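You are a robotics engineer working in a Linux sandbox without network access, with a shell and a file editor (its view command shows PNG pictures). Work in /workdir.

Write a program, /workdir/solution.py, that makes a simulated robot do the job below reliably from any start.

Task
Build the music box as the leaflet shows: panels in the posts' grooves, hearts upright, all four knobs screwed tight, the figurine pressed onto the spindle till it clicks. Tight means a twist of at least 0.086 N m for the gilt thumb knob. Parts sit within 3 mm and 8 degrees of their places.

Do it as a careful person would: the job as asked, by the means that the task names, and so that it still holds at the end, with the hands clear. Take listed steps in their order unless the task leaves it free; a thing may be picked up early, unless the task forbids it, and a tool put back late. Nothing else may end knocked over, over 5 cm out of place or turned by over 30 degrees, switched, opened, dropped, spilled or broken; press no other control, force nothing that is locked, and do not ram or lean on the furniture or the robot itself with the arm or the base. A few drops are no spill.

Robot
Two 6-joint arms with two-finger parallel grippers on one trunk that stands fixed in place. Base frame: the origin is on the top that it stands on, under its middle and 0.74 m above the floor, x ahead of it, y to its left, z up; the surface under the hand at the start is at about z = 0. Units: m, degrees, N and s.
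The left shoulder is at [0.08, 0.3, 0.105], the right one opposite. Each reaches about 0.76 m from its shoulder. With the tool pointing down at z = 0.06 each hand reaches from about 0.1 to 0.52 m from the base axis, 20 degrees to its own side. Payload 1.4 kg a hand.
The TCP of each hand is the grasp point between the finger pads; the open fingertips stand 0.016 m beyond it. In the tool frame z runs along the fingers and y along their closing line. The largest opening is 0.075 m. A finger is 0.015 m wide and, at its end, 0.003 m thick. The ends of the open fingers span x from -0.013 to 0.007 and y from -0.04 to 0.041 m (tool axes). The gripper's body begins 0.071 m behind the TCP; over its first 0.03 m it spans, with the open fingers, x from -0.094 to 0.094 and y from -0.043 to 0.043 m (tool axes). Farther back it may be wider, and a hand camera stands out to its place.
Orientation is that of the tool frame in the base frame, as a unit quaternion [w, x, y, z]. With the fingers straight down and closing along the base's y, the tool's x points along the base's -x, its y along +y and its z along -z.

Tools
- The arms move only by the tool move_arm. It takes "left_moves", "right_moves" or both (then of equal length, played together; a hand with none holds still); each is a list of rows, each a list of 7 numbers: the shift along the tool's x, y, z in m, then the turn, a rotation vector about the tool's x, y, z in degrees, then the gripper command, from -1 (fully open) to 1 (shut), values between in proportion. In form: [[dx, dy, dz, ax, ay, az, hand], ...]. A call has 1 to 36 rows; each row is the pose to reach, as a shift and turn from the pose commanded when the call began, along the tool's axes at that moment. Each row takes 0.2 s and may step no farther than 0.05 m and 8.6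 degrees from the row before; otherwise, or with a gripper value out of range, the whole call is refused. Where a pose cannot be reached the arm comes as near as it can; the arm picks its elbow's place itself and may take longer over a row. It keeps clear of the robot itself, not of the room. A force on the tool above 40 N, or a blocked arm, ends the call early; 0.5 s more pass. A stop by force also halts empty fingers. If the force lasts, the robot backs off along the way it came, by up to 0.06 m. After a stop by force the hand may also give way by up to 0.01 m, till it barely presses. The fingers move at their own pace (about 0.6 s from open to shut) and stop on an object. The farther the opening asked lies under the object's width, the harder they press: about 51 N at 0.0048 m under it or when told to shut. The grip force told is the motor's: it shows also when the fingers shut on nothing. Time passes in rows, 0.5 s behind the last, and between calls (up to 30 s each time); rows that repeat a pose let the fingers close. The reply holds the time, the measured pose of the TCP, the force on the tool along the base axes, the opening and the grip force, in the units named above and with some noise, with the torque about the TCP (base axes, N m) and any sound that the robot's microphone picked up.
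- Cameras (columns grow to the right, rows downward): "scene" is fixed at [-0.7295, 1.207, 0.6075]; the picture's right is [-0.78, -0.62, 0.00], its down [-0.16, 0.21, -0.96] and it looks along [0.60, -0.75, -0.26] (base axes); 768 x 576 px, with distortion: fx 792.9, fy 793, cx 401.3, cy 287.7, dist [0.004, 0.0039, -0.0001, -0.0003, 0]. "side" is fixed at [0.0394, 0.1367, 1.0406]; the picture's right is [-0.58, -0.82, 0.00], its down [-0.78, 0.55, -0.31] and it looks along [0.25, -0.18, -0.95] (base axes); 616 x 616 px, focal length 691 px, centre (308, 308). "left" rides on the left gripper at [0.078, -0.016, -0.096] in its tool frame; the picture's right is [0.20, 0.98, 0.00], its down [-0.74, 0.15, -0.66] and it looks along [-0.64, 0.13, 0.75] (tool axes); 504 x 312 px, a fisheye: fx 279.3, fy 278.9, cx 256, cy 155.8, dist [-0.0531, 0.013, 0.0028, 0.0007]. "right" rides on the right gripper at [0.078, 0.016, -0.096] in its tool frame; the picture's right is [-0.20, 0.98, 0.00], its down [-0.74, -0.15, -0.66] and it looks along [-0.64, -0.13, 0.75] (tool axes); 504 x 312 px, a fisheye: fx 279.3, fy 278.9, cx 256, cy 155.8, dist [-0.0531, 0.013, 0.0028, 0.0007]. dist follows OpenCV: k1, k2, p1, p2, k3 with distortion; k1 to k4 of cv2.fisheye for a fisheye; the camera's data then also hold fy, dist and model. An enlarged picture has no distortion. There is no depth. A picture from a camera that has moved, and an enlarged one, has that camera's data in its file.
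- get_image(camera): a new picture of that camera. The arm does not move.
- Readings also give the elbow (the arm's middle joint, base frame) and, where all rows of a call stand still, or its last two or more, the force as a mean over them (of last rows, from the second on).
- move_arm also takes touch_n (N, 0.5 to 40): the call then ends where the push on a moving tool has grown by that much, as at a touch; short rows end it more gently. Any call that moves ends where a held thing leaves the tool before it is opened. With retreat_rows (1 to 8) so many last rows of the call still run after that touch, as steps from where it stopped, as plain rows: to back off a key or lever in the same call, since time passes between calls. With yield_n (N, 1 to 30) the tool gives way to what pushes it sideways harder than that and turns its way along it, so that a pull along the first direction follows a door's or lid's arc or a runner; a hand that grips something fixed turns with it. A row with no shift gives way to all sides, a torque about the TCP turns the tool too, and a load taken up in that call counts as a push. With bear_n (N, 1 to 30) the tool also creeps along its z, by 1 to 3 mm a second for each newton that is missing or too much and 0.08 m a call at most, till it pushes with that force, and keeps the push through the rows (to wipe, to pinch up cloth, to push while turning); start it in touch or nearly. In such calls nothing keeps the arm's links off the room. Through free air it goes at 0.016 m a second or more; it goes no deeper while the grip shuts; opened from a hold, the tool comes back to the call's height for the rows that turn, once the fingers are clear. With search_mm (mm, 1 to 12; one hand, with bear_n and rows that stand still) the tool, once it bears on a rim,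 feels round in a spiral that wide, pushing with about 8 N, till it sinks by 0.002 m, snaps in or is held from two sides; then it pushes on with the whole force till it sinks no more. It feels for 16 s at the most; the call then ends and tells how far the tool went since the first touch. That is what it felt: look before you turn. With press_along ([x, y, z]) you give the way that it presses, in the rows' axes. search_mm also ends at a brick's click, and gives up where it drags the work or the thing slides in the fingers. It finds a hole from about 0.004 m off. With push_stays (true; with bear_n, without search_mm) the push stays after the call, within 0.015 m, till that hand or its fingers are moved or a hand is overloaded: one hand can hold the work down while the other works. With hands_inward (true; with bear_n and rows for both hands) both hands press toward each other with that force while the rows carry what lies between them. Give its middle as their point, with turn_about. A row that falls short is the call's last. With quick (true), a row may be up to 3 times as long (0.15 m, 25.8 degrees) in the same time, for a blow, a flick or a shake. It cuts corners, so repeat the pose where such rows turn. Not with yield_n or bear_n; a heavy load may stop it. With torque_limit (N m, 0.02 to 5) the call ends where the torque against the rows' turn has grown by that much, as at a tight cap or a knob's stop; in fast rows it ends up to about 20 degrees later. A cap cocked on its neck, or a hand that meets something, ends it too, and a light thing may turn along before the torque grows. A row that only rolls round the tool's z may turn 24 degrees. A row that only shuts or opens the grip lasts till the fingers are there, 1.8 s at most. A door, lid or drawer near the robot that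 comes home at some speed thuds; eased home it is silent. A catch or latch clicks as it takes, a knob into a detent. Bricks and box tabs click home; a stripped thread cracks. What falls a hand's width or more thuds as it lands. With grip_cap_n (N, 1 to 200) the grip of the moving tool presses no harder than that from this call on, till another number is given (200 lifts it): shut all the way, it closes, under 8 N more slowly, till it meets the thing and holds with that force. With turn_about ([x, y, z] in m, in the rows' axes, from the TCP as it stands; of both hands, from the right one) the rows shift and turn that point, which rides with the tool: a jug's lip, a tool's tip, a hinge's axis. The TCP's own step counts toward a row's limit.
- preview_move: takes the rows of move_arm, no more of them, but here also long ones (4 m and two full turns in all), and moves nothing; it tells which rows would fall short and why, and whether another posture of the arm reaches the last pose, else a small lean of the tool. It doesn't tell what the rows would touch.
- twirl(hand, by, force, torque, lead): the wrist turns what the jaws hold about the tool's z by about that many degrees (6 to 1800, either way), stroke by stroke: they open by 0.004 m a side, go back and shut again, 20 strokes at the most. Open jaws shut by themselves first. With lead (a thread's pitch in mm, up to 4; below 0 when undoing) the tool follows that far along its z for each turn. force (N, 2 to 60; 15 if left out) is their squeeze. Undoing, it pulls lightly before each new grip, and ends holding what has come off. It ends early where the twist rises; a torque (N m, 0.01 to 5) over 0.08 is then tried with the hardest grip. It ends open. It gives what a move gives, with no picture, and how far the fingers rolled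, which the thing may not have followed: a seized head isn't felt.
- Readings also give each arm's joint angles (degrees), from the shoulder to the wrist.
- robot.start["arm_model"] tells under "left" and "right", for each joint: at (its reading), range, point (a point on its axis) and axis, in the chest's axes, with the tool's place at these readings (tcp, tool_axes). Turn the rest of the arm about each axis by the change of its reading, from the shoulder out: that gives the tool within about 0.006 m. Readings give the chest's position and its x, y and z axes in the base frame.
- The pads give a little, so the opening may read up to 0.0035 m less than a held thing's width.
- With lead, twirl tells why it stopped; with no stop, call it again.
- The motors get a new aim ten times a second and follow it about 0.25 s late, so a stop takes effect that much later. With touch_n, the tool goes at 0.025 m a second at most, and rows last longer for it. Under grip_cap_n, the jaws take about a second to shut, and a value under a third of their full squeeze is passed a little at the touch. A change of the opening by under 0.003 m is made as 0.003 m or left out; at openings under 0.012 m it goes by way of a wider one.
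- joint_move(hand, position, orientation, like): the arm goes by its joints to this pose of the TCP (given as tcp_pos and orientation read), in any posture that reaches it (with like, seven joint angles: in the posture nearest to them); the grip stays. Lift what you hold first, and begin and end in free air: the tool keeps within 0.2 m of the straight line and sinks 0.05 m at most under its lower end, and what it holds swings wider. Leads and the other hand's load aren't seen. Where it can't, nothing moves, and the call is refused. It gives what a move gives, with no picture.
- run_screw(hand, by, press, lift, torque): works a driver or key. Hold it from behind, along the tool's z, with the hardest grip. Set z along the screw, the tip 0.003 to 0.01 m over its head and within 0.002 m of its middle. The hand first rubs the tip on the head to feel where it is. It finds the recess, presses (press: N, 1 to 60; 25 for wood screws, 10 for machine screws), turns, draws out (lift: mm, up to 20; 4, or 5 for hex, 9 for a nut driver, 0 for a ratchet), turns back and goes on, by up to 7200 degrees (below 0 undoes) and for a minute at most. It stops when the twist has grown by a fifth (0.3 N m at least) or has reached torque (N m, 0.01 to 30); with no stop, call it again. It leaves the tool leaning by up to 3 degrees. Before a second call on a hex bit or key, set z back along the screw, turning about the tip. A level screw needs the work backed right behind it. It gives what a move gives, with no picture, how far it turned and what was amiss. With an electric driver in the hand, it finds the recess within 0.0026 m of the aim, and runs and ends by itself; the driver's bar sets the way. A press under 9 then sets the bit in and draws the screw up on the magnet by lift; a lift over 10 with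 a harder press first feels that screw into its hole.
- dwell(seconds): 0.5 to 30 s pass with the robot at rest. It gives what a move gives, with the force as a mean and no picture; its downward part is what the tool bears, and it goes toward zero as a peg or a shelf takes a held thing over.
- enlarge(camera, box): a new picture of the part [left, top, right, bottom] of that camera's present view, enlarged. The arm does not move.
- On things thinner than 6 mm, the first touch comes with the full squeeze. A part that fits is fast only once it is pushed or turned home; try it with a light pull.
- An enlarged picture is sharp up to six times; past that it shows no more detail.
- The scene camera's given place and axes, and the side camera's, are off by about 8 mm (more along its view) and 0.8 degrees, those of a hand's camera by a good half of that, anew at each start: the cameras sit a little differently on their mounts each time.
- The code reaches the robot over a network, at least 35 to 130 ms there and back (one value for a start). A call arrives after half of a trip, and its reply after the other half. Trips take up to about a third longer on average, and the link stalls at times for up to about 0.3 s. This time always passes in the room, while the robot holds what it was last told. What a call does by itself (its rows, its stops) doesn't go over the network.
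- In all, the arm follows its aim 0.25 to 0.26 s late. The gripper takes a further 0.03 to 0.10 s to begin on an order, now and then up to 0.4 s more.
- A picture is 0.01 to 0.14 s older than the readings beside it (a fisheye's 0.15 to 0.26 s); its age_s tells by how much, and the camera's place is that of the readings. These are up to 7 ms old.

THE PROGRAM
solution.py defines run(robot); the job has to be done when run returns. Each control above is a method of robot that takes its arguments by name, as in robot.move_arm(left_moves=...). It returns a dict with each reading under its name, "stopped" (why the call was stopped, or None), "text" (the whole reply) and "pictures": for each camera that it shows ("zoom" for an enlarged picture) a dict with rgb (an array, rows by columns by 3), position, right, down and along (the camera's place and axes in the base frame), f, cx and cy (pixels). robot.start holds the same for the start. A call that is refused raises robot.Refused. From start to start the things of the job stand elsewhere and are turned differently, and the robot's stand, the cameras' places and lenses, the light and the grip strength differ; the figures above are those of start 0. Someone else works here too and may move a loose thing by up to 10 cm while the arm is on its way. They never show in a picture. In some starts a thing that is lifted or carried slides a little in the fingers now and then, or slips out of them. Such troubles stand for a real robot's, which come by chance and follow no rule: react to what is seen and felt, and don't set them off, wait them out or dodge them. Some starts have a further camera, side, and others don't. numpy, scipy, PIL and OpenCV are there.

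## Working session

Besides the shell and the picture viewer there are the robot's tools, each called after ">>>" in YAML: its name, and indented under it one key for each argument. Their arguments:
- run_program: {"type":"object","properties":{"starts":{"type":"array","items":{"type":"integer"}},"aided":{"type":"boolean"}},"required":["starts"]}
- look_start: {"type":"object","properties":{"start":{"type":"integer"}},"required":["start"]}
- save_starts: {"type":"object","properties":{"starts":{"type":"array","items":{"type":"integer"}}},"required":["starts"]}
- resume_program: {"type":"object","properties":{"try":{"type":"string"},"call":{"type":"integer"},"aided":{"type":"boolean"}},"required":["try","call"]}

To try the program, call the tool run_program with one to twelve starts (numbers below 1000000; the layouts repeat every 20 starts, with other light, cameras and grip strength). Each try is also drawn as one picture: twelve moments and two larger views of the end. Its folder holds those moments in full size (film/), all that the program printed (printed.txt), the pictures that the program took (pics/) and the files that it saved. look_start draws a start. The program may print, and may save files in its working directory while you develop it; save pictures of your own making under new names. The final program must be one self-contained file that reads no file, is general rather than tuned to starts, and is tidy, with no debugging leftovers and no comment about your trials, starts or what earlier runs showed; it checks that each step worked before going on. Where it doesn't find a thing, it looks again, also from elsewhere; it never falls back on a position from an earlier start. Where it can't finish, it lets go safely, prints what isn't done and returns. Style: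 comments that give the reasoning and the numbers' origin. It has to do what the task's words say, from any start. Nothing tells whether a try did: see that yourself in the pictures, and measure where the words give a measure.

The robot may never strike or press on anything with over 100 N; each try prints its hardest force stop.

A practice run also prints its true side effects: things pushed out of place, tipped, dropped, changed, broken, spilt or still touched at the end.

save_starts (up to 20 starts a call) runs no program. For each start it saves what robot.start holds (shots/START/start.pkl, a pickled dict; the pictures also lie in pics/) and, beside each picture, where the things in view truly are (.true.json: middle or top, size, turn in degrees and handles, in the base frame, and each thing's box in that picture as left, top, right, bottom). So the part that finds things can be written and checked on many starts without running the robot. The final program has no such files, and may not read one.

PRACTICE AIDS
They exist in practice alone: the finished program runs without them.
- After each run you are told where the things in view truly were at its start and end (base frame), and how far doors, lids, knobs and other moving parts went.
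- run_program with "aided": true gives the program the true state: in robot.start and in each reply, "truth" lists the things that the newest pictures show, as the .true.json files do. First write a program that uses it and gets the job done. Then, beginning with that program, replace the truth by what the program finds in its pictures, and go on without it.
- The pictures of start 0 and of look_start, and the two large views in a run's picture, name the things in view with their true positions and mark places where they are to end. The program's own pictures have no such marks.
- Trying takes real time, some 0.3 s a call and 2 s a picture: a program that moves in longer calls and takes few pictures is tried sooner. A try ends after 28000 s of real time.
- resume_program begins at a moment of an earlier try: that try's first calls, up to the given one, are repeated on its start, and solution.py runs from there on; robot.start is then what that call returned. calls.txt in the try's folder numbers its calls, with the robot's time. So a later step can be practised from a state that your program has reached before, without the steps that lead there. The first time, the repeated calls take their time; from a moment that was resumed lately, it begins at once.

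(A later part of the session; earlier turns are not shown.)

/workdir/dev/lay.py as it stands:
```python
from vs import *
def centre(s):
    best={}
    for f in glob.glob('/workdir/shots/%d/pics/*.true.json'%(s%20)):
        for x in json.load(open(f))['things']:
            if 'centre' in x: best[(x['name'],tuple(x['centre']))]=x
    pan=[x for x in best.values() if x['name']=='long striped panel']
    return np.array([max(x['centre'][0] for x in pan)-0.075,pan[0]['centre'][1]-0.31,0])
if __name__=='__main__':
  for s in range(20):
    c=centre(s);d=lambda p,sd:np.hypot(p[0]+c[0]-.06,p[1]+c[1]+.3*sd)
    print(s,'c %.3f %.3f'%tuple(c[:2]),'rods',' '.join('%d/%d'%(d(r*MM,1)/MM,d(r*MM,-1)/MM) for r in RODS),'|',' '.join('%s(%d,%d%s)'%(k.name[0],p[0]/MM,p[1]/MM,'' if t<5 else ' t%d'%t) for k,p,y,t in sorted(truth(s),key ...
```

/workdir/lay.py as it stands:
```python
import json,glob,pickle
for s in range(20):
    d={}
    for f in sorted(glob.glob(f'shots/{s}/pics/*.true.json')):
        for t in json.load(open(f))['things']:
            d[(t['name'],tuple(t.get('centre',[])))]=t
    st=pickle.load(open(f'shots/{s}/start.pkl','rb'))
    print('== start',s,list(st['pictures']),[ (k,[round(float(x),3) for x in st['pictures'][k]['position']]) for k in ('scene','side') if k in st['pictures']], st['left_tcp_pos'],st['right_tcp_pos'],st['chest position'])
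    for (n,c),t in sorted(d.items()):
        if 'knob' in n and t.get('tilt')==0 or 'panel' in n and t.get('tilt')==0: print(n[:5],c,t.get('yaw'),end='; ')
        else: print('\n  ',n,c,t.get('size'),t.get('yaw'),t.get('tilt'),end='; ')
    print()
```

```bash
cd /workdir && cat src/k_job.py src/f_room.py src/z_dev.py; cat build.py
```

```text
def seats_in_order():
    """The leaflet's steps. A post's grooves face its neighbours, the movement's dark block is on
    the right, and the figurine's buttons are in front."""
    corners = list(zip(RODS, (180, 90, 0, 270)))
    return [[Seat(MOVEMENT, (0, 0, FLOOR), [-90], PIN_TOP)],
            [Seat(POST, (*at, POST_FOOT), [yaw], ROD_TOP) for at, yaw in corners],
            [Seat(LONG_PANEL, (x, 0, FLOOR), [90], DECK_FOOT) for x in (36, -36)],
            [Seat(SHORT_PANEL, (0, y, FLOOR), [0], DECK_FOOT) for y in (48, -48)],
            [Seat(DECK, (0, 0, DECK_FOOT), [90], SPINDLE_TOP)],
            [Seat(KNOB, (*at, DECK_FOOT + 5), every(15), ROD_TOP) for at in RODS],
            [Seat(FIGURINE, (0, 0, DECK_FOOT + 17.3), [90], SPINDLE_TOP)]]


class Job:
    def __init__(self, robot):
        self.cell, self.steps = Cell(robot), seats_in_order()
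        self.part = self.busy = None  # the part in work, and its handling while an arm is at it
        self.troubles = Trouble, robot.Refused, np.linalg.LinAlgError

    def begun(self, part):
        return [seat for seats in self.steps for seat in seats if seat.may_hold(part)]

    def first_step(self, part):
        """The plan for a loose part. Where it has none, a neighbour that may be in the hand's way is
        taken first. Panels stay, since they are safe only in their stands."""
        neighbours = [other for other in self.cell.parts if other is not part and not other.seat
                      and other.kind not in IN_STAND and norm(other.middle - part.middle) < 0.1]
        for each in [part, *sorted(neighbours, key=lambda other: norm(other.middle - part.middle))]:
            free = [seat for seats in self.steps for seat in seats if seat.kind is each.kind and not seat.part]
            with contextlib.suppress(Trouble):
                return each, *plan(self.cell, each, self.begun(each) or free)
        raise Lost(f'no grip on the {part.kind.name} leads to its place')

    def advance(self, seats):
        """Takes one part a step nearer to one of these seats."""
        cell, kind = self.cell, seats[0].kind
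        if not self.busy:
            parts = cell.loose(kind)
            if not parts:
                raise Trouble(f'no {kind.name} is to be found')
            self.part = wanted = min(parts, key=lambda part: (not self.begun(part), part.setbacks))
            wanted.setbacks += 1
            self.part, arm, grip, width, T, seat = self.first_step(wanted)
            self.busy = Handling(cell, arm, self.part)
            if self.begun(self.part):
                self.busy.drive_home(T, seat, grip, width)
            else:
                self.busy.pick(grip, width)
            wanted.setbacks -= 1
        if self.busy.arm.held:
            T = seat = None
            if self.part.kind is kind:
                with contextlib.suppress(Trouble):  # the grip may have come out so that it leads nowhere
                    *_, T, seat = plan(cell, self.part, seats, self.busy.arm)
            if seat:
                self.busy.insert(T, seat)
            else:
                self.busy.put_down(self.busy.any_place() if T is None else T)
        if kind is FIGURINE and seats[0].part:
            self.face_front(seats[0])
        self.busy = None

    def face_front(self, seat):
        """The figurine is free to turn on its spindle. Turns it till it faces as in the leaflet, each
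        time with the arm and the upright grip that get farthest in one stroke."""
        cell, part, front = self.cell, seat.part, self.cell.plinth @ seat.poses[0]
        grips = FIGURINE.grips[FIGURINE.costs == 0]
        for _ in range(4):
            off = gap(front, part.T)[5]
            DEV.log('faces %.1f' % (off / DEG))  # DEV
            if abs(off) < 4 * DEG:
                break
            part.T, turns = front @ spin(2, off), np.linspace(0, -off, 30)
            costs = [grip_costs(arm, part.T @ spin(2, turns), grips, RISE, 5 * DEG) for arm in cell.arms]
            costs = np.maximum.accumulate(costs, 1) - 100 * abs(turns)[:, None]
            a, k, g = np.unravel_index(costs.argmin(), costs.shape)
            self.busy = Handling(cell, cell.arms[a], part)
            if not self.busy.turn(grips[g], turns[k]):
                seat.part = part.seat = None
                raise Trouble('the figurine has come loose')

    def recover(self, trouble, seats):
        """Gets the hand clear, and seeks its part if that has been lost."""
        handling, part, lost = self.busy, self.part, isinstance(trouble, Lost)
        if handling:
            arm = handling.arm
            arm.relax()
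            if arm.held:
                part.T = arm.tool() @ inv(arm.held[1])
                lost = lost or not arm.holds()
                if lost or self.begun(part):
                    arm.held = None
                    arm.fingers(min(arm.gripped + 10 * MM, FULL_OPENING))
            self.busy = handling if arm.held else None
            with contextlib.suppress(Trouble):
                handling.lift()
        if lost:
            self.cell.find_again(part, seats)

    def fill(self, seats):
        """One step of the leaflet."""
        failures = 0
        for _ in range(12 + 8 * len(seats)):
            free = [seat for seat in seats if not seat.part]
            if not free or failures > 5 + len(seats):
                break
            DEV.save(self.cell, self.steps) if not self.busy else None  # DEV
            try:
                self.advance(free)
            except self.troubles as trouble:
                print('Setback:', trouble)
                DEV.log('!! trouble', repr(trouble))  # DEV
                failures += 1
                with contextlib.suppress(*self.troubles):
                    self.recover(trouble, free)
        return all(seat.part for seat in seats)

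    def finish(self):
        """Puts down what is still held and draws both arms in."""
        for arm in self.cell.arms:
            with contextlib.suppress(*self.troubles):
                if arm.held:
                    handling = Handling(self.cell, arm, arm.held[0])
                    handling.put_down(handling.any_place())
            with contextlib.suppress(*self.troubles):
                self.cell.park(arm)


def run(robot):
    DEV.on, robot = True, Counted(robot)  # DEV
    job = Job(robot)
    with contextlib.suppress(*job.troubles):
        job.cell.take_stock()
    # A later step would shut in what an earlier one has left undone, so the job ends there.
    done = all(job.fill(seats) for seats in job.steps)
    job.finish()
    undone = [seat.kind.name for seats in job.steps for seat in seats if not seat.part]
    print('The music box is built.' if done else 'Not built in: ' + ', '.join(undone))

# ---------------------------------------------------------------------------------------------
# Room to move. Everything is approached from above, so a map of heights is enough.

CELL = 2 * MM
MAP_ORIGIN, MAP_SIZE = np.array([-0.5, -0.9]), np.array([500, 900])
MAP_X, MAP_Y = (MAP_ORIGIN[k] + (np.arange(MAP_SIZE[k]) + 0.5) * CELL for k in (0, 1))
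CLOSE, WIDE = 2 * MM, 14 * MM  # margins: where the fingers work, and on the way
SAFE_HEIGHT = 85 * MM  # over a post or the figurine that stands on the board


def ground(p):
    return np.where((abs(p[..., :2]) < MAT_HALF).all(-1), MAT_Z, 0.0)


class Room:
    def __init__(self, heights, things):
        self.heights = heights.copy()
        for shape, T in things:
            for rings in shape.solids:
                corners = apply(T, rings.reshape(-1, 3))
                cells = np.int32(((corners[:, :2] - MAP_ORIGIN) / CELL - 0.5)[:, ::-1] * 16)
                x, y, w, h = cv2.boundingRect(cells // 16)
                patch = self.heights[max(y, 0):y + h + 1, max(x, 0):x + w + 1]
                top = np.zeros_like(patch)
                if patch.size:
                    cv2.fillConvexPoly(top, cv2.convexHull(cells - np.int32([max(x, 0), max(y, 0)]) * 16),
                                       float(corners[:, 2].max()), cv2.LINE_8, 4)
                np.maximum(patch, top, out=patch)
        self.grown = {}

    def clearance(self, points, margin):
        """The points' heights above whatever lies within `margin` of them sideways."""
        if margin not in self.grown:
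            size = 2 * int(round(margin / CELL)) + 1
            self.grown[margin] = cv2.dilate(self.heights, cv2.getStructuringElement(cv2.MORPH_ELLIPSE, (size, size)))
        cell = np.clip(((points[..., :2] - MAP_ORIGIN) / CELL).astype(int), 0, MAP_SIZE - 1)
        return points[..., 2] - self.grown[margin][cell[..., 0], cell[..., 1]]

    def spare(self, T, points, margin):
        """Per tool pose: by how much all points clear the margin; below zero they do not."""
        return self.clearance(apply(T, points), margin).min(-1) - 0.6 * margin


def route(arm, goal, room, points, rng):
    """Joint angles to pass on the way to `goal`, or None: the straight way if it has room, else
    the best of some hundred ways over two raised or random postures."""
    start = arm.link
    ends = arm.frames(np.array([start, goal]))[6]
    # An end may lie within a margin; the way then has to leave it within the first centimetres.
    inside = np.minimum(room.spare(ends, points, CLOSE), 0) - 0.5 * MM
    folded = min(room_to_self(start), 0) - 5 * MM
    travel = np.array([1, 1, 1, 0.7, 0.6, 0.4])

    def cost(way):
        way = np.array([start, *way])
        lengths = abs(np.diff(way, axis=0) * travel).max(1)
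        q = np.vstack([np.linspace(a, b, int(n / (1.2 * DEG)) + 2) for a, b, n in zip(way, way[1:], lengths)])
        T = arm.frames(q)[6]
        floor = (inside * (norm(T[:, None, :3, 3] - ends[:, :3, 3]) < 0.05)).min(1)
        if (room_to_self(q[::4]).min() < folded
                or any((room.spare(T[::n], points, CLOSE) < floor[::n]).any() for n in (4, 1))):
            return np.inf, np.inf
        # A loose part may have been moved since it was seen, so low flight counts as cramped too.
        under_way = norm(T[:, None, :2, 3] - ends[:, :2, 3]).min(1) > 0.04
        low = np.clip((SAFE_HEIGHT - apply(T, points)[..., 2].min(1)) / 0.05, 0, 1) * under_way
        cramped = np.clip(-room.spare(T, points, WIDE) / WIDE, 0, 1).sum() + 0.5 * low.sum()
        return lengths.sum() + 0.25 * cramped, cramped

    best, (least, cramped) = [goal], cost([goal])
    for k in range(400):
        if cramped < 0.5 or (k > 60 and np.isfinite(least)):
            break
        rise = rng.uniform(0, 0.09, 2)
        raised = arm.solve(moved(ends, np.c_[rng.normal(0, k * 0.2 * MM, (2, 2)), rise]))
        raised = np.where(raised[:, 2:3] < WORKING_ELBOW, swung(np.array([start, goal]), rise), raised)
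        raised += rng.normal(0, min(k, 150) * 0.1 * DEG, (2, 6)) * (k % 2)
        way = [*np.clip(raised, LOW + 2 * DEG, HIGH - 2 * DEG), goal]
        if min(q[2] for q in way) > PASSING_ELBOW and (trial := cost(way))[0] < least:
            best, (least, cramped) = way, trial
    return best if np.isfinite(least) else None


def viewpoints(arm, point, distance, room, points, rng, avoid=(), steep=55 * DEG):
    """Postures, the best first, in which the camera sees a point from about this distance and
    elevation, clear of the fingers and from another side than the eyes in `avoid`."""
    n = 6000
    outward = np.arctan2(*(point - arm.x[:3])[1::-1])
    R = (spin(2, outward + rng.normal(0, 0.3, n)) @ spin(1, -rng.uniform(-25, 55, n) * DEG)
         @ spin(0, rng.normal(0, 0.2, n)) @ spin(2, rng.uniform(-125, 125, n) * DEG) @ DOWN)
    # The fingertips show near the picture's middle; the part above them is free.
    ray = unit(np.c_[rng.uniform(-0.25, 0.25, n), rng.uniform(-0.55, -0.25, n), np.ones(n)])
    reach = distance * rng.uniform(0.85, 1.6, n)
    camera = arm.camera_on_tool()
    T = pose(p=point - apply(R, apply(camera, ray * reach[:, None])[:, None])[:, 0]) @ R
    q = arm.solve(T)
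    back = unit((T @ camera)[:, :3, 3] - point)
    cost = (2 * abs(np.log(reach / distance)) + abs(np.arcsin(back[:, 2]) - steep) * 1.5
            + 0.4 * abs(q - arm.link).max(1))
    for eye in avoid:
        cost += 3 * np.maximum(45 * DEG - angle_between(back, eye - point), 0)
    order = np.argsort(cost)
    order = order[slack(q[order]) > 4 * DEG][:1200]
    sight = point + back[order, None] * np.linspace(0.02, 0.8 * distance, 30)[:, None]
    cost = cost[order] + 1.5 * (room.clearance(sight, CLOSE).min(1, initial=1) < 0)
    cost[room.spare(T[order], points, WIDE) < 0] = np.inf
    return [q[order[k]] for k in np.argsort(cost)[:8] if np.isfinite(cost[k])]
import pickle, time  # DEV
np.set_printoptions(precision=1, suppress=True, linewidth=200)  # DEV
class Dev:  # DEV
    views = []  # DEV
    on = False  # DEV
    def saw(self, view, expected):  # DEV
        d = gap(expected, view.T)  # DEV
        view.n = len(self.views)  # DEV
        self.views.append(dict(f=view.f, cx=view.centre[0] + .5, cy=view.centre[1] + .5, T=view.T, tool=view.tool, width=view.width, hand=view.hand.name, located=view.information is not None, link=view.hand.link.copy(), x=view.hand.x.copy(), mount=view.hand.camera_on_tool(), surprise=d, board=view.board_colour, held=[(view.hand.held[0].kind.name, T) for s, T in view.carried]))  # DEV
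        if self.on: pickle.dump(self.views, open('views.pkl', 'wb'))  # DEV
    def log(self, *a):  # DEV
        if self.on: print('[%d]' % (len(self.views) - 1), *a, file=open('log.txt', 'a'))  # DEV
DEV = Dev()  # DEV
def _lead(arm, way, path):  # DEV
    if DEV.on: print(arm.name, int(bool(arm.held)), *['%.2f' % v for v in np.r_[way, (arm.aim - arm.motor) / DEG, arm.motor / DEG, (path[-1] - path[-2]) / DEG, arm.bias / DEG, arm.lead(arm.link, way) / DEG]], file=open('lead.txt', 'a'))  # DEV
DEV.lead = _lead  # DEV
class Counted:  # DEV
    def __init__(self, robot, n=0): self.r, self.n, self.start, self.Refused = robot, n, robot.start, robot.Refused  # DEV
    def __getattr__(self, name):  # DEV
        def call(**k):  # DEV
            out = getattr(self.r, name)(**k); self.n += 1; return out  # DEV
        return call  # DEV
def _save(c, groups):  # DEV
    seats = [s for g in groups for s in g]  # DEV
    d = dict(arms=[{k: v for k, v in a.__dict__.items() if k not in ('robot', 'held')} for a in c.arms], parts=[(p.kind.name, p.T, seats.index(p.seat) if p.seat else None, p.stand) for p in c.parts], held=[a.held and (c.parts.index(a.held[0]), a.held[1]) for a in c.arms], stands=c.stands, plinth=c.plinth, start=c.robot.start)  # DEV
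    pickle.dump(d, open('state%d.pkl' % c.robot.n, 'wb')); DEV.log('state', c.robot.n)  # DEV
def _load(robot, groups, run, n):  # DEV
    d = pickle.load(open('/workdir/runs/%s/state%d.pkl' % (run, n), 'rb')); robot = Counted(robot, n); robot.start = d['start']  # DEV
    c = Cell(robot); c.stands, c.plinth, c.surveyed = d['stands'], d['plinth'], True; seats = [s for g in groups for s in g]  # DEV
    for name, T, s, *st in d['parts']:  # DEV
        p = Part({k.name: k for k in NEEDED}[name], T); c.parts.append(p); p.stand = st[0] if st else None  # DEV
        if s is not None: p.seat = seats[s]; seats[s].part = p  # DEV
    for a, e, h in zip(c.arms, d['arms'], d['held']): a.__dict__.update(e); a.heard = ''; a.held = h and (c.parts[h[0]], h[1])  # DEV
    return c  # DEV
DEV.save, DEV.load = _save, _load  # DEV
import glob,sys,re
final=len(sys.argv)>1 and sys.argv[1]=='final'
src=''.join(open(f).read() for f in sorted(glob.glob('/workdir/src/*.py')))
if final:
    src=''.join(l for l in src.splitlines(True) if not l.rstrip().endswith('# DEV'))
    open('/workdir/solution.py','w').write(src.rstrip()+'\n')
else:
    open('/workdir/dev/lib.py','w').write(src)
    extra=''.join(open(f).read() for f in sys.argv[1:])
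    open('/workdir/solution.py','w').write(src+'\n'+extra)
```

```bash
cd /workdir && ls dev | tr '\n' ' '; echo; cat dev/sim.py; cat runs/044_start76/pics/225_zoom.json; cat src/e_parts.py; nproc
```

```text
__pycache__ att.py both.sh c1.py c2.py col.pkl d105.py d106.py ed.py f1.py f10.py f11.py f2.py f3.py f4.py f5.py f6.py f7.py f8.py f9.py final_044.py fs.py g.py g1.py g2.py g3.py g4.py k.py lay.py ld.py lead.py lib.py m1.py m2.py m3.py p1.py p2.py plot.py poses1.pkl poses10.pkl poses12.pkl poses16.pkl poses3.pkl poses4.pkl poses5.pkl poses6.pkl prof.pkl prof2.pkl q1.py q2.py q3.py real.py rs.sh sim.py sim2.py sm.sh st.py t.py t1.py t10.py t11.py t113.py t12.py t2.py t3.py t4.py t5.py t6.py t7.py t8.py t9.py true.pkl vs.py why.py why2.py x1.py x10.py x11.py x2.py x20.py x21.py x22.py x23.py x3.py x4.py x5.py x6.py x7.py x8.py x9.py xface.py xh.py xr.py xs.pkl 
# offline planner test on true layouts
from vs import *
from lay import centre
import time,os
class R:
    def __init__(s,n): s.start=pickle.load(open('/workdir/shots/%d/start.pkl'%n,'rb'))
def cell_for(n):
    c=Cell(R(n));c.surveyed=True;ce=centre(n)
    for a in c.arms: a.x[:3]=a.foot[:3,3]-ce;a.reply={'t':0}
    for k,p,yaw,tilt in truth(n):
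        if k is FIGURINE and n!=10: Rr=spin(2,yaw*DEG)@spin(1,tilt*DEG)
        elif tilt>5: Rr=spin(2,yaw*DEG)@spin(0,-tilt*DEG)
        else: Rr=spin(2,yaw*DEG)
        T=moved(Rr,p-apply(Rr,k.shape.middle[None])[0])
        if k is FIGURINE:
            low=apply(T,k.shape.corners);T=moved(T,(ground(low)-low[:,2]).max()*EZ)
        c.parts.append(Part(k,T))
        if k in IN_STAND: c.stands.append(T)
    return c
XS=pickle.load(open('/workdir/dev/xs.pkl','rb'))
if __name__=='__main__':
  for n in map(int,sys.argv[1:]):
    c=cell_for(n%20);line='%d:'%n;t=time.time();rng=np.random.default_rng(n)
    for a in c.arms:
        x=XS[rng.integers(len(XS))].copy();x[:3]+=a.x[:3];a.x=x
        if n>=100: off=rng.choice([-6,6]);a.x[0]+=4*MM*(off-a.x[ZERO][3]/DEG);a.x[9]=off*DEG
        a.link=PARKED.copy()
    for group in seats_in_order():
        for _ in group:
            free=[s for s in group if not s.part];kind=group[0].kind
            parts=[p for p in c.parts if p.kind is kind and p.seat is None];line+=' |'+kind.name[0]
            if not parts: line+='-';continue
            part=parts[0];s=None
            for k in range(5):
                try:
                    arm,g,w,T,s=plan(c,part,free)
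                    lean=lambda P:angle_between((P@g)[:3,2],-EZ)/DEG
                    line+=' %s%d>%d'%(arm.name[0].upper(),lean(part.T),lean(T))
                except Trouble: line+=' FAIL';break
                part.T=T if s else laid_flat(kind,T)
                if s: break
            s=s or free[0];part.seat=s;s.part=part;part.T=s.poses[0]
    print(line if 'A' in os.environ else line[:4]+''.join('|'+x for x in line.split('|') if 'FAIL' in x or x.count('>')>1+(x[0]=='f')),'%.0fs'%(time.time()-t),flush=True)

# ---------------------------------------------------------------------------------------------
# The kit. All sizes are in mm and were measured in close pictures against the board's grid.
# A part's frame lies in the middle of its underside, with z up as it is built in.

CORNERS = np.array([[1, 1], [1, -1], [-1, -1], [-1, 1]])
RODS = CORNERS * (36, 48)
FLOOR, ROD_TOP, PIN_TOP = 31, 91.2, 40.2
POST_FOOT = FLOOR - 3  # the posts stand in shallow pockets
DECK_FOOT = POST_FOOT + 50
SPINDLE_TOP = FLOOR + 71


def grips(width, centre, beyond, leans, headings=(0, 180), cost=0.0, axes=pose()):
    """Tool poses on a part. The jaws close across `centre`, and the fingertips reach `beyond` it.
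    The tool leans about the closing line; at lean 0 it comes down the z of `axes`. `cost` counts
    against using the grip in the box."""
    heading, lean = np.array(list(itertools.product(headings, leans))).T * DEG
    T = axes @ spin(2, heading, np.array(centre) * MM) @ spin(1, lean) @ DOWN @ pose(p=(0, 0, (beyond - 16) * MM))
    return T, np.full(len(T), width * MM), np.full(len(T), cost)


def every(step, end=180):
    return np.arange(-end, min(end + 1, 180), step)


def both_ways(*angles):
    return np.outer((1, -1), angles).ravel()


class Kind:
    """A kind of part: its shape, its telling colour, the orientations in which it rests, the
    turns about its middle after which it looks much the same, or is the same, and its grips."""

    def __init__(self, name, shape, colour, rests, lookalikes, holds, twin=None):
        self.name, self.shape, self.colour = name, shape, colour
        self.telling = shape.skin[shape.skin_colour == colour]
        self.round = len(lookalikes) == 1
        centred = pose(p=shape.middle)
        self.lookalikes = centred @ np.array(lookalikes) @ inv(centred)
        self.twins = centred @ np.array([pose()] if twin is None else [pose(), twin]) @ inv(centred)
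        self.rests = [self.grounded(R) for R in rests]
        self.stable = np.array([self.grounded(R @ turn @ twin) for R in rests
                                for turn in self.lookalikes for twin in self.twins])
        self.grips, self.widths, self.costs = (np.concatenate(part) for part in zip(*holds))

    def grounded(self, T):
        """The pose shifted till the part's middle is over the origin and it touches z = 0."""
        return moved(T, -np.r_[apply(T, self.shape.middle[None])[0, :2], apply(T, self.shape.corners)[:, 2].min()])

    def nearest_rest(self, T):
        return self.stable[(self.stable[:, 2, :3] @ T[2, :3]).argmax()]


HALF_TURN = spin(2, np.pi)


def lying(tilt, rolls):
    return list(spin(1, tilt * DEG) @ spin(2, np.array(rolls) * DEG))


def panel(name, length, *stand):
    # The edges are bare wood; the heart is printed on both faces, point down, on a cream disc.
    a = np.arange(24) * np.pi / 12
    heart = np.c_[11.4 * np.sin(-a) ** 3, 24.2 + 9.5 * np.cos(a) - 3 * np.cos(2 * a) - 2 * np.cos(3 * a)]
    marks = [(colour, rings[..., [0, 2, 1]] * (1, -1, 1)) for y in (-1, 1) for colour, rings in
             ((OTHER, lathe((16.2, y * 2.03 - 0.02), (16.2, y * 2.03 + 0.02), at=(0, 23.4), sides=24)),
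              (RED, prism(heart, y * 2.08 - 0.02, y * 2.08 + 0.02)))]
    shape = Shape((PINK, prism(oblong(length, 4), 0, 46)), *marks, *stand)
    shape.skin_colour[abs(shape.skin_normal[:, 1]) < 0.5] = OTHER
    if stand:
        return Kind(name, shape, RED, [pose()], [pose()], [grips(4, (0, 0, 36), 8, [0])])
    # One that has fallen flat is pinched by its edges, with the fingertips just over the board, and
    # stood on its foot or, being too long for the jaws, first on its end.
    edgewise = [(46, length / 2, spin(1, side * 90 * DEG, (0, 0, 23 * MM))) for side in (1, -1)]
    edgewise.append((length, 46, pose()))
    pinches = [grips(width, (0, 0, top - 8), beyond, (lean, -lean), (90, 270), np.inf, axes)
               for width, top, axes in edgewise if width < 70 for lean, beyond in ((50, -3.4), (90, 1.3))]
    return Kind(name, shape, RED, [pose(), spin(0, 90 * DEG), spin(1, 90 * DEG)], [pose(), spin(1, np.pi)],
                [grips(4, (0, 0, 38), 7, every(7.5, 45)), *pinches], HALF_TURN)


QUARTERS = (0, 90, 180, 270)
MOVEMENT = Kind('movement', Shape(
    (BRASS, prism(oblong(60, 38, 3.6), 0, 3.9, 0.4)), *[(OTHER, hole(2.6, 3.9, (x, 0))) for x in (-25.2, 25.2)],
    (BRASS, lathe((13, 3.9), (13, 22.1), (12.1, 23))), (OTHER, lathe((2.5, 23), (2.5, 70), (1.5, 71), sides=16)),
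    (DARK, prism(oblong(6.2, 29.6), 3.9, 15.9, at=(16.6, 0))),
    (OTHER, prism(oblong(6.2, 29.6), 3.9, 15.9, at=(-16.6, 0)))),
    BRASS, [pose()], lying(0, (0, 180)), [grips(26, (0, 0, 16), 6, every(7.5, 30))])
POST = Kind('post', Shape(
    (GREEN, prism([(-10, -10), (10, -10), (10, -2.35), (5.5, -2.35), (5.5, 2.35), (10, 2.35), (10, 10), (2.35, 10),
                   (2.35, 5.5), (-2.35, 5.5), (-2.35, 10), (-10, 10)], 0, 50, 0.7)),
    (OTHER, hole(3, 50)), (OTHER, hole(3, 0))),
    GREEN, [pose(), *lying(90, [0])], lying(0, QUARTERS),
    [grips(20, (0, 0, z), 7, np.array(leans), QUARTERS) for z, leans in
     ((34, every(10, 80)), (25, (-90, 90)), (16, 180 + every(10, 80)))], pose(rot(np.pi * unit(EX + EY))))
LONG_PANEL, SHORT_PANEL = panel('long panel', 84), panel('short panel', 60)
DECK = Kind('deck', Shape(
    (CREAM, prism(oblong(126, 102, 8), 0, 5, 0.6)), *[(OTHER, hole(3.1, 5, at[::-1])) for at in RODS],
    (CREAM, lathe((21.9, 5), (21.9, 15.7), (21.1, 16.5))), (OTHER, hole(3.9, 16.5)), spacing=3),
    CREAM, [pose()], lying(0, (0, 90)), [grips(43.8, (0, 0, 11), 3, every(7.5, 30), every(15))], HALF_TURN)
KNOB = Kind('knob', Shape(
    (BRASS, lathe((7, 0), (7, 7), (9.5, 7.05), (9.9, 7.5), (9.9, 16), (8.3, 18), (5.4, 19.3), (2, 20)))),
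    BRASS, [pose(), *lying(90, [0]), *lying(180, [0])], [pose()],
    # At a lean of -15 degrees the wrist's middle is over the knob, so mainly the wrist turns it;
    # -25 reaches farther. The other grips stand up a knob that has fallen over.
    [grips(19.8, (0, 0, 11.5), 5, [-15, -25], [0]), grips(19.8, (0, 0, 11.5), 4, both_ways(52, 90, 142), cost=np.inf)])
FIGURINE = Kind('figurine', Shape(
    (ROSE, lathe((19.2, 0), (20, 0.8), (20, 10.2), (19.2, 11))), (OTHER, hole(2.8, 0)),
    (BEIGE, lathe((16.4, 11), (16.6, 15), (15.2, 21), (13, 27), (9.7, 32), (8.2, 6.2, 34), (7.9, 6.2, 39),
                  (9.4, 6.9, 45), (11.8, 7.5, 51), (12.8, 6.4, 56), (10.7, 5, 59.5), (5.6, 4, 61), (4, 3.5, 63),
                  sides=24))),
    ROSE, [pose(), *lying(100, [0])], lying(0, (0, 45, 90, 135)),
    [grips(40, (0, 0, 6), 3.5, every(7.5, 15), every(15)),
     # It is stood up from leans of about 60 degrees; the last reach one that hangs head down over an edge.
     grips(40, (0, 0, 8), 2.5, both_ways(55, 60, 65, 75, 85, 100, 115), every(15), 0.5),
     grips(40, (0, 0, 5.5), 5, both_ways(130, 145, 160), every(15), np.inf)], HALF_TURN)

PLINTH = Shape(
    (CREAM, prism(oblong(108.8, 132.8, 7.2), 18, 25.4)), (CREAM, prism(oblong(105.6, 129.6, 6.2), 25.4, FLOOR, 0.6)),
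    *[(BRASS, lathe((2.4, FLOOR), (2.4, ROD_TOP - 1.3), (1.5, ROD_TOP), at=at, sides=12)) for at in RODS],
    *[(BRASS, lathe((1.9, FLOOR), (1.9, PIN_TOP - 1.4), (0.8, PIN_TOP), at=(0, y), sides=12)) for y in (-25, 25)],
    *[(CREAM, prism(oblong(21.2, 21.2), FLOOR, FLOOR + 0.03, at=at)) for at in RODS],
    *[(OTHER, prism(oblong(9, 111.3), 18, 26, at=(x, 0))) for x in (-59.2, 59.2)],
    *[(OTHER, prism(oblong(87.7, 9), 18, 26, at=(0, y))) for y in (-71.2, 71.2)], spacing=3)
STAND_SOLID = OTHER, prism(oblong(110, 22), -0.4, 10.6)
STAND = Shape(STAND_SOLID, spacing=4)
IN_STAND = {LONG_PANEL: panel('long panel', 84, STAND_SOLID), SHORT_PANEL: panel('short panel', 60, STAND_SOLID)}
LEAFLET_FOOT, LEAFLET_HALF = 0.178, 0.21  # an A3 sheet that leans back by 30 degrees, behind the board

# A finger's sections: z, x from and to, and its inner and outer face from the jaw's opening.
FINGER = np.array([
    (-66, -88, 7, 3.4, 27), (-56, -84, 7, 3.4, 26), (-48, -66, 7, 2.9, 22), (-38, -55, 7, 2.4, 17),
    (-26, -43.7, 7, 1.7, 13), (-12, -30.6, 6.6, 1, 8), (-4, -24, 6.6, 0.5, 5.8), (15.5, -5.5, 6.3, -0.5, 2.9)])


@functools.lru_cache(None)
def finger_shape(opening_mm):
    """Both fingers, 0.7 mm stouter than they are: what lies next to their outline is not used."""
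    z, x0, x1, inner, outer = (FINGER + 0.7 * np.array([1, -1, 1, -1, 1])).T
    fingers = []
    for side in (1, -1):
        y0, y1 = np.sort(side * (opening_mm / 2 + np.array([inner, outer])), 0)
        fingers.append((DARK, np.transpose([(x1, y1, z), (x0, y1, z), (x0, y0, z), (x1, y0, z)], (2, 0, 1))))
    return Shape(*fingers, spacing=50)


@functools.lru_cache(None)
def hand_points(opening_mm):
    """Points on the fingers, on the body with the camera (the data sheet's box), and on the wrist."""
    points = []
    for z in (16, 12, 7, 1, -6, -14, -23, -33, -44, -56):
        x0, x1, inner, outer = (np.interp(z, FINGER[:, 0], FINGER[:, k]) for k in range(1, 5))
        points += itertools.product(np.linspace(x0, x1, int((x1 - x0) / (6 if z > -20 else 12)) + 2),
                                    np.outer((1, -1), opening_mm / 2 + np.array([inner, outer])).ravel(), [z])
    points += itertools.product(np.linspace(-94, 94, 15), np.linspace(-43, 43, 7), [-68])
    points += itertools.product((-94, -44, 0, 50, 100), (-45, 0, 45), (-100, -125))
    points += [(-44 + 42 * np.cos(a), 42 * np.sin(a), z) for a in every(45) * DEG for z in (-160, -200, -250)]
    return np.array(points) * MM
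2cat: runs/044_start76/pics/225_zoom.json: No such file or directory
```

View /workdir/runs/044_start69/film.png

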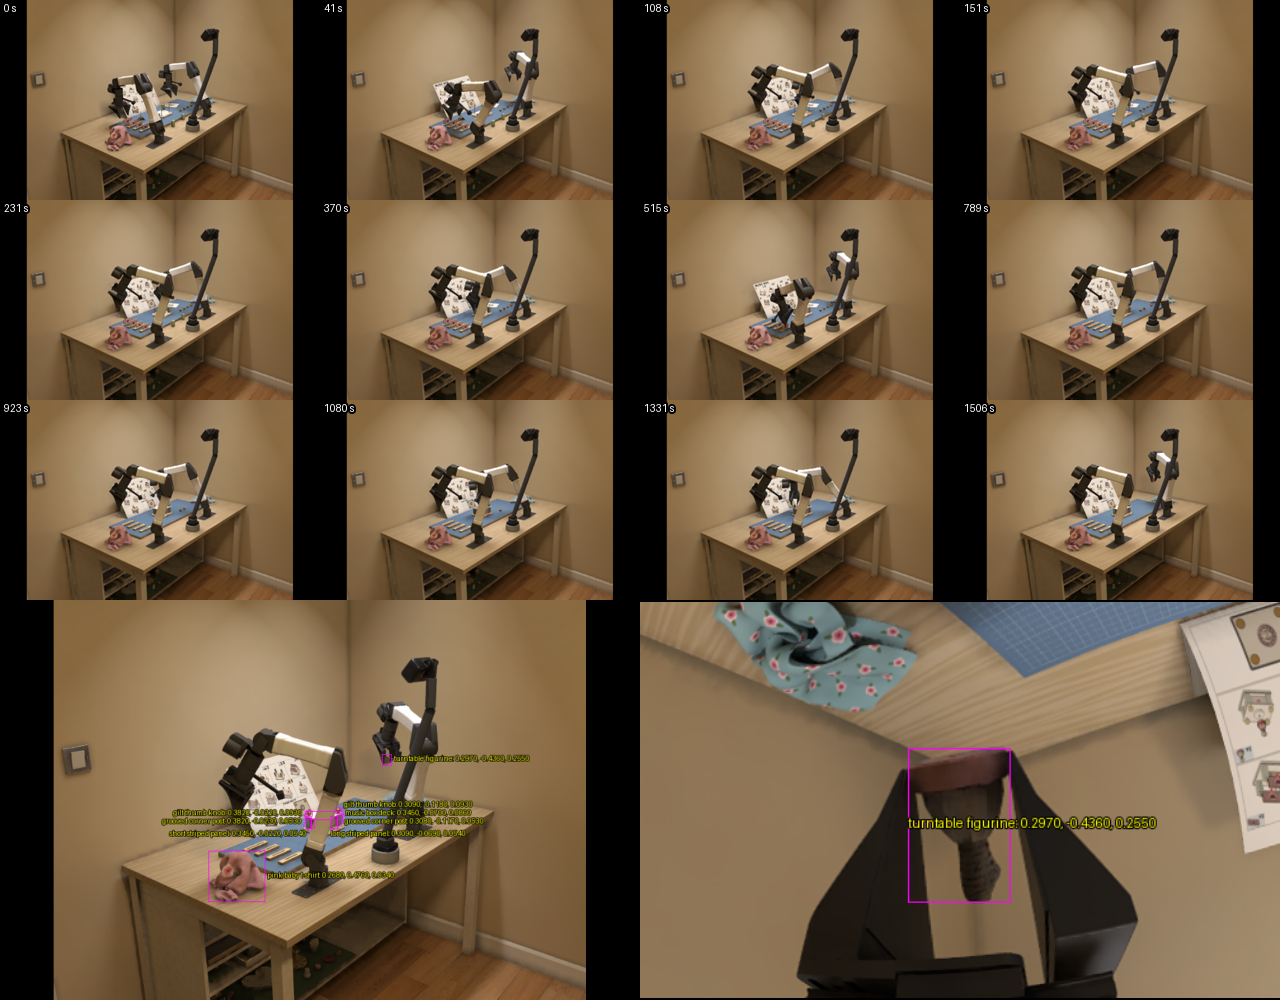

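```bash
cd /workdir && tail -42 runs/044_start69/calls.txt | tr '\n' ';'; ls runs/044_start69/pics | tail -14; ls runs/044_start69/film; cat mont.py; cat $(ls runs/044_start69/pics/*zoom.json | tail -1)
```

```text
642 1428.9 s move_arm;643 1429.8 s joint_move;644 1431.4 s move_arm;645 1432.9 s move_arm;646 1435.9 s move_arm;647 1437.0 s move_arm;648 1437.9 s move_arm;649 1439.0 s move_arm;650 1441.0 s move_arm;651 1441.1 s enlarge;652 1443.5 s joint_move;653 1448.9 s move_arm;654 1449.0 s enlarge;655 1451.6 s move_arm;656 1452.5 s joint_move;657 1454.2 s move_arm;658 1455.0 s joint_move;659 1456.7 s move_arm;660 1457.5 s joint_move;661 1459.2 s move_arm;662 1460.1 s joint_move;663 1461.2 s move_arm;664 1461.3 s enlarge;665 1463.7 s move_arm;666 1469.1 s move_arm;667 1469.2 s enlarge;668 1470.2 s move_arm;669 1472.2 s move_arm;670 1475.0 s move_arm;671 1477.1 s move_arm;672 1479.8 s move_arm;673 1481.9 s move_arm;674 1484.3 s joint_move;675 1485.6 s move_arm;676 1487.7 s move_arm;677 1490.4 s move_arm;678 1492.5 s move_arm;679 1495.3 s move_arm;680 1497.4 s move_arm;681 1500.4 s move_arm;682 1502.4 s move_arm;683 1505.5 s move_arm;628_zoom.json
628_zoom.png
629_zoom.json
629_zoom.png
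695_zoom.json
695_zoom.png
710_zoom.json
710_zoom.png
713_zoom.json
713_zoom.png
723_zoom.json
723_zoom.png
726_zoom.json
726_zoom.png
00_0s.png
01_41s.png
02_108s.png
03_151s.png
04_231s.png
05_370s.png
06_515s.png
07_789s.png
08_923s.png
09_1080s.png
10_1331s.png
11_1506s.png
import sys
from PIL import Image
def mont(files,out,cols=2,scale=1.0):
    ims=[Image.open(f).convert('RGB') if isinstance(f,str) else Image.fromarray(f) for f in files]
    if scale!=1: ims=[i.resize((int(i.width*scale),int(i.height*scale)),Image.LANCZOS) for i in ims]
    w=max(i.width for i in ims);h=max(i.height for i in ims)
    rows=(len(ims)+cols-1)//cols
    M=Image.new('RGB',(w*cols,h*rows))
    for k,i in enumerate(ims): M.paste(i,((k%cols)*w,(k//cols)*h))
    M.save(out)
if __name__=='__main__':
    mont(sys.argv[4:],sys.argv[1],int(sys.argv[2]),float(sys.argv[3]))
{"position": [0.2257, -0.2994, 0.0854], "right": [0.8055, 0.5797, 0.1232], "down": [-0.0454, -0.147, 0.9881], "along": [0.5909, -0.8015, -0.0921], "f": 813.9, "cx": 238.8, "cy": 178.9, "age_s": 0.248}
```

```bash
cd /workdir && P=runs/044_start69/pics; python3 mont.py /tmp/m.png 3 0.8 $P/629_zoom.png $P/695_zoom.png $P/710_zoom.png $P/713_zoom.png $P/723_zoom.png $P/726_zoom.png; for n in 695 710 713 723 726; do cat $P/${n}_zoom.json; echo; done; cat dev/why.py | head -40
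```

```text
{"position": [0.3333, 0.069, 0.1818], "right": [0.9078, 0.415, 0.0611], "down": [0.2026, -0.5614, 0.8023], "along": [0.3674, -0.716, -0.5937], "f": 1257.2, "cx": 275.5, "cy": 315.0, "age_s": 0.246}
{"position": [0.2763, -0.0379, 0.2116], "right": [-0.0801, 0.9922, 0.0955], "down": [0.5785, -0.0318, 0.8151], "along": [0.8118, 0.1205, -0.5714], "f": 1014.1, "cx": 279.9, "cy": 489.1, "age_s": 0.256}
{"position": [0.2605, -0.4249, 0.1934], "right": [-0.2111, 0.8997, -0.382], "down": [0.9615, 0.2613, 0.0844], "along": [0.1758, -0.3495, -0.9204], "f": 701.7, "cx": 202.5, "cy": 206.0, "age_s": 0.235}
{"position": [0.2601, -0.424, 0.1645], "right": [-0.2118, 0.8936, -0.3957], "down": [0.9609, 0.2641, 0.0821], "along": [0.178, -0.3628, -0.9147], "f": 813.9, "cx": 238.8, "cy": 178.9, "age_s": 0.249}
{"position": [0.2257, -0.2994, 0.0854], "right": [0.8055, 0.5797, 0.1232], "down": [-0.0454, -0.147, 0.9881], "along": [0.5909, -0.8015, -0.0921], "f": 813.9, "cx": 238.8, "cy": 178.9, "age_s": 0.248}
from sim2 import *
def why(c,part):
    kind=part.kind;G=kind.grips;W=kind.widths
    for a in c.arms:
        room=c.room(a,[part],part.middle,PARKED)
        place=part.T
        T=place@G
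        leans=angle_between(T[:,:3,2],-EZ);level=abs(T[:,2,1])<np.sin(25*DEG)
        q=a.solve(T);s=slack(q);ab=slack(a.solve(moved(T,RISE*EZ)),PASSING_ELBOW)
        cl=np.array([room.clearance(apply(t,hand_points(round((w+4*MM)/MM))),CLOSE).min() for t,w in zip(T,W)])
        ok=level&(leans<75*DEG)
        print(' ',a.name,'base',(a.x[:2]/MM).round(),'dist %.0f'%(norm(part.middle[:2]-a.x[:2])/MM))
        idx=np.flatnonzero(ok);idx=idx[np.argsort(-np.minimum(s[idx]/DEG,cl[idx]/MM+6))][:6]
        for i in idx: print('    g%d lean %.0f slack %.0f above %.0f clear %.1f q'%(i,leans[i]/DEG,s[i]/DEG,ab[i]/DEG,cl[i]/MM),(q[i]/DEG).round(),'self %.0f'%(room_to_self(q[i])/MM))
if __name__=='__main__':
  for n,k,xy in [(113,KNOB,(-74,-260)),(123,MOVEMENT,(131,-29)),(135,POST,(-186,186)),(146,POST,(-192,199)),(155,POST,(-192,-57))]:
    c=random_cell(n);part=min([p for p in c.parts if p.kind is k],key=lambda p:norm(p.middle[:2]/MM-xy))
    print(n,k.name,(part.middle/MM).round(),part.T[:3,2].round(2),[(p.kind.name[:4],(p.middle[:2]/MM).round().tolist()) for p in c.parts if p is not part and norm(p.middle-part.middle)<.09])
    why(c,part)
```

View /tmp/m.png

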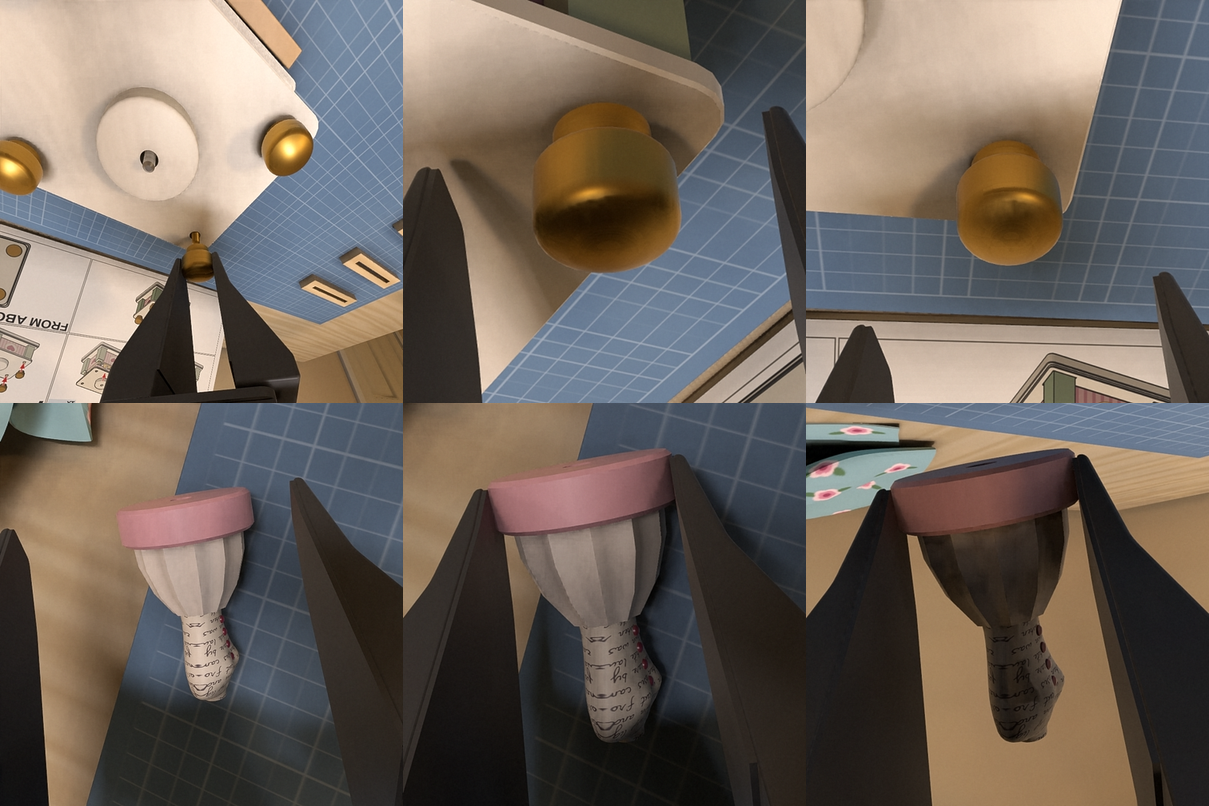

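```bash
cd /workdir && python3 build.py && cat dev/sim2.py && cat dev/why2.py | head -30
```

```text
# planner on random layouts: sim2.py first last [kinds]
from sim import *
def rested(kind,xy,heading,roll,com,tilts):
    best=None
    for t in tilts:
        T=spin(2,heading)@spin(1,t*DEG)@spin(2,roll);T=moved(T,np.r_[xy,0]-T[:3,:3]@com)
        P=apply(T,np.vstack([kind.shape.corners,kind.shape.skin]));T=moved(T,(ground(P)-P[:,2]).max()*EZ)
        z=apply(T,com[None])[0,2]
        if best is None or z<best[0]-1e-5: best=z,T
    return best[1]
def apart(kind,T,things,d):
    a=cv2.convexHull(np.float32(apply(T,kind.shape.corners)[:,:2]))[:,0]
    for s,S in things:
        b=cv2.convexHull(np.float32(apply(S,s.corners)[:,:2]))
        if max(cv2.pointPolygonTest(b,tuple(map(float,p)),True) for p in a)>-d or max(cv2.pointPolygonTest(a,tuple(map(float,p)),True) for p in b[:,0])>-d: return False
    return True
def random_cell(n):
    rng=np.random.default_rng(n);c=cell_for(n%20);c.parts=[p for p in c.parts if p.kind in (KNOB,LONG_PANEL,SHORT_PANEL)]
    for a in c.arms:
        x=XS[rng.integers(len(XS))].copy();x[:3]+=a.x[:3];a.x=x
        off=rng.uniform(-6,6);a.x[0]+=4*MM*(off-a.x[ZERO][3]/DEG);a.x[9]=off*DEG
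        a.link=PARKED.copy()
    def place(kind,lo,hi,d):
        while True:
            xy=rng.uniform(lo,hi)*MM;h=rng.uniform(-np.pi,np.pi)
            if kind is FIGURINE:
                xy=xy+rng.uniform(25,65)*MM*np.array([np.cos(h),np.sin(h)]);h+=rng.normal(0,.7)
                T=rested(kind,xy,h,rng.uniform(0,6.3),np.array([0,0,.02]),range(70,140,2))
            elif kind is POST and -0.176<xy[0]<-0.156:
                T=rested(kind,xy-(rng.uniform(.015,.045),0),np.pi+rng.normal(0,.4),rng.integers(4)*np.pi/2,np.array([0,0,.025]),range(60,121,3))
            else: T=spin(2,h,np.r_[xy,ground(np.r_[xy,0])])
            m=apply(T,kind.shape.middle[None])[0]
            if apart(kind,T,c.things(),d*MM) and (m[0]<.16 or m[1]<-.25): c.parts.append(Part(kind,T));return
    place(DECK,(15,-380),(140,-215),8);place(MOVEMENT,(-35,-125),(145,222),8)
    for _ in range(4): place(POST,(-200,-115),(152,220),9)
    place(FIGURINE,(-60,-420),(150,-215),3)
    return c
def chain(c,part,free):
    line='';s=None
    for k in range(5):
        try:
            arm,g,w,T,s=plan(c,part,free)
            lean=lambda P:angle_between((P@g)[:3,2],-EZ)/DEG
            line+=' %s%d>%d'%(arm.name[0].upper(),lean(part.T),lean(T))
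            h=Handling.__new__(Handling);h.cell,h.arm,h.part,h.kind,h.shape=c,arm,part,part.kind,part.kind.shape
            arm.width=arm.opening=h.widest(part.T@g,w)
            if not route(arm,arm.solve(h.over(part.T@g)),c.room(arm,near=part.middle),c.outline(arm),c.rng): line+='NOWAY'
        except Trouble: return line+' FAIL',None
        part.T=T if s else laid_flat(part.kind,T)
        if s: break
    return line+('' if s else ' LOOP'),s
if __name__=='__main__':
  kinds=sys.argv[3] if len(sys.argv)>3 else 'mplsdkf'
  for n in range(int(sys.argv[1]),int(sys.argv[2])):
    c=random_cell(n);out='';t=time.time()
    for group in seats_in_order():
        for _ in group:
            free=[s for s in group if not s.part];kind=group[0].kind;s=None
            parts=[p for p in c.parts if p.kind is kind and p.seat is None];part=parts[0]
            for part in parts if kind.name[0] in kinds else []:
                T0=part.T;m=part.middle;line,s=chain(c,part,free)
                if not s or 'NOWAY' in line or line.count('>')>3: out+=' |%s(%d,%d ax %s)%s'%(kind.name[0],m[0]/MM,m[1]/MM,T0[:3,2].round(1).tolist(),line)
                if s: break
            s=s or free[0];part.seat=s;s.part=part;part.T=s.poses[0]
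    if out: print(n,(centre(n%20)[:2]/MM).round().tolist(),out,'%.0fs'%(time.time()-t),flush=True)
from why import *
for n,k,xy in [(135,POST,(-186,186))]:
    c=random_cell(n);part=min([p for p in c.parts if p.kind is k],key=lambda p:norm(p.middle[:2]/MM-xy))
    print(n,k.name,(part.middle/MM).round(),part.T[:3,2].round(2),(apply(part.T,part.kind.shape.corners)[:,0].max()/MM))
    why(c,part)
```

>>> run_program:
  starts: [76]
  aided: false

```text
start 76: the program ran to its end; ended at 1595 s after 759 calls; force stops 0; side effects: none; picture: runs/045_start76/film.png
truly, at the start (base frame, m): musical movement middle [0.388, 0.171, 0.054], turned -93.0 degrees; grooved corner post middle [0.338, 0.185, 0.043], turned 5.0 degrees; grooved corner post middle [0.478, -0.025, 0.043], turned -158.0 degrees; grooved corner post middle [0.153, 0.156, 0.01], turned -84.0 degrees; grooved corner post middle [0.263, -0.075, 0.043], turned 44.0 degrees; long striped panel middle [0.42, 0.29, 0.041], turned -90.0 degrees; long striped panel middle [0.36, 0.29, 0.041], turned -90.0 degrees; short striped panel middle [0.3, 0.29, 0.041], turned -90.0 degrees; short striped panel middle [0.24, 0.29, 0.041], turned -90.0 degrees; music box deck middle [0.431, -0.273, 0.027], turned 8.0 degrees; gilt thumb knob middle [0.27, -0.17, 0.028], turned -90.0 degrees; gilt thumb knob middle [0.27, -0.225, 0.028], turned -90.0 degrees; gilt thumb knob middle [0.27, -0.28, 0.028], turned -90.0 degrees; gilt thumb knob middle [0.27, -0.335, 0.028], turned -90.0 degrees; turntable figurine middle [0.287, -0.382, 0.034], turned 15.0 degrees; pink baby t-shirt middle [0.268, 0.526, 0.034], its own corners (two of the hem, then the upper outer ends) [[0.22, 0.487, 0.002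], [0.251, 0.504, 0.002], [0.348, 0.475, 0.006], [0.231, 0.616, 0.001]], the middle of its top edge [0.348, 0.569, 0.008], 23% lying open
truly, at the end (base frame, m): musical movement middle [0.345, -0.02, 0.067], turned -91.0 degrees; grooved corner post middle [0.38, -0.069, 0.053], turned 89.0 degrees; grooved corner post middle [0.31, 0.028, 0.053], turned -91.0 degrees; grooved corner post middle [0.382, 0.027, 0.053], turned 179.0 degrees; grooved corner post middle [0.308, -0.068, 0.053], turned -1.0 degrees; long striped panel middle [0.308, -0.02, 0.054], turned 89.0 degrees; long striped panel middle [0.381, -0.021, 0.054], turned -91.0 degrees; short striped panel middle [0.344, -0.068, 0.054], turned 179.0 degrees; short striped panel middle [0.345, 0.028, 0.054], turned -1.0 degrees; music box deck middle [0.345, -0.02, 0.086], turned 90.0 degrees; gilt thumb knob middle [0.309, -0.068, 0.093], turned 25.0 degrees; gilt thumb knob middle [0.382, 0.028, 0.093], turned 28.0 degrees; gilt thumb knob middle [0.31, 0.028, 0.093], turned 40.0 degrees; gilt thumb knob middle [0.381, -0.068, 0.093], turned 35.0 degrees; turntable figurine middle [0.345, -0.02, 0.127], turned -91.0 degrees; pink baby t-shirt middle [0.268, 0.526, 0.034], its own corners (two of the hem, then the upper outer ends) [[0.22, 0.487, 0.002], [0.251, 0.504, 0.002], [0.348, 0.475, 0.006], [0.231, 0.616, 0.001]], the middle of its top edge [0.348, 0.569, 0.008], 23% lying open
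Setback: the left arm stopped: it fell short
The music box is built.
```

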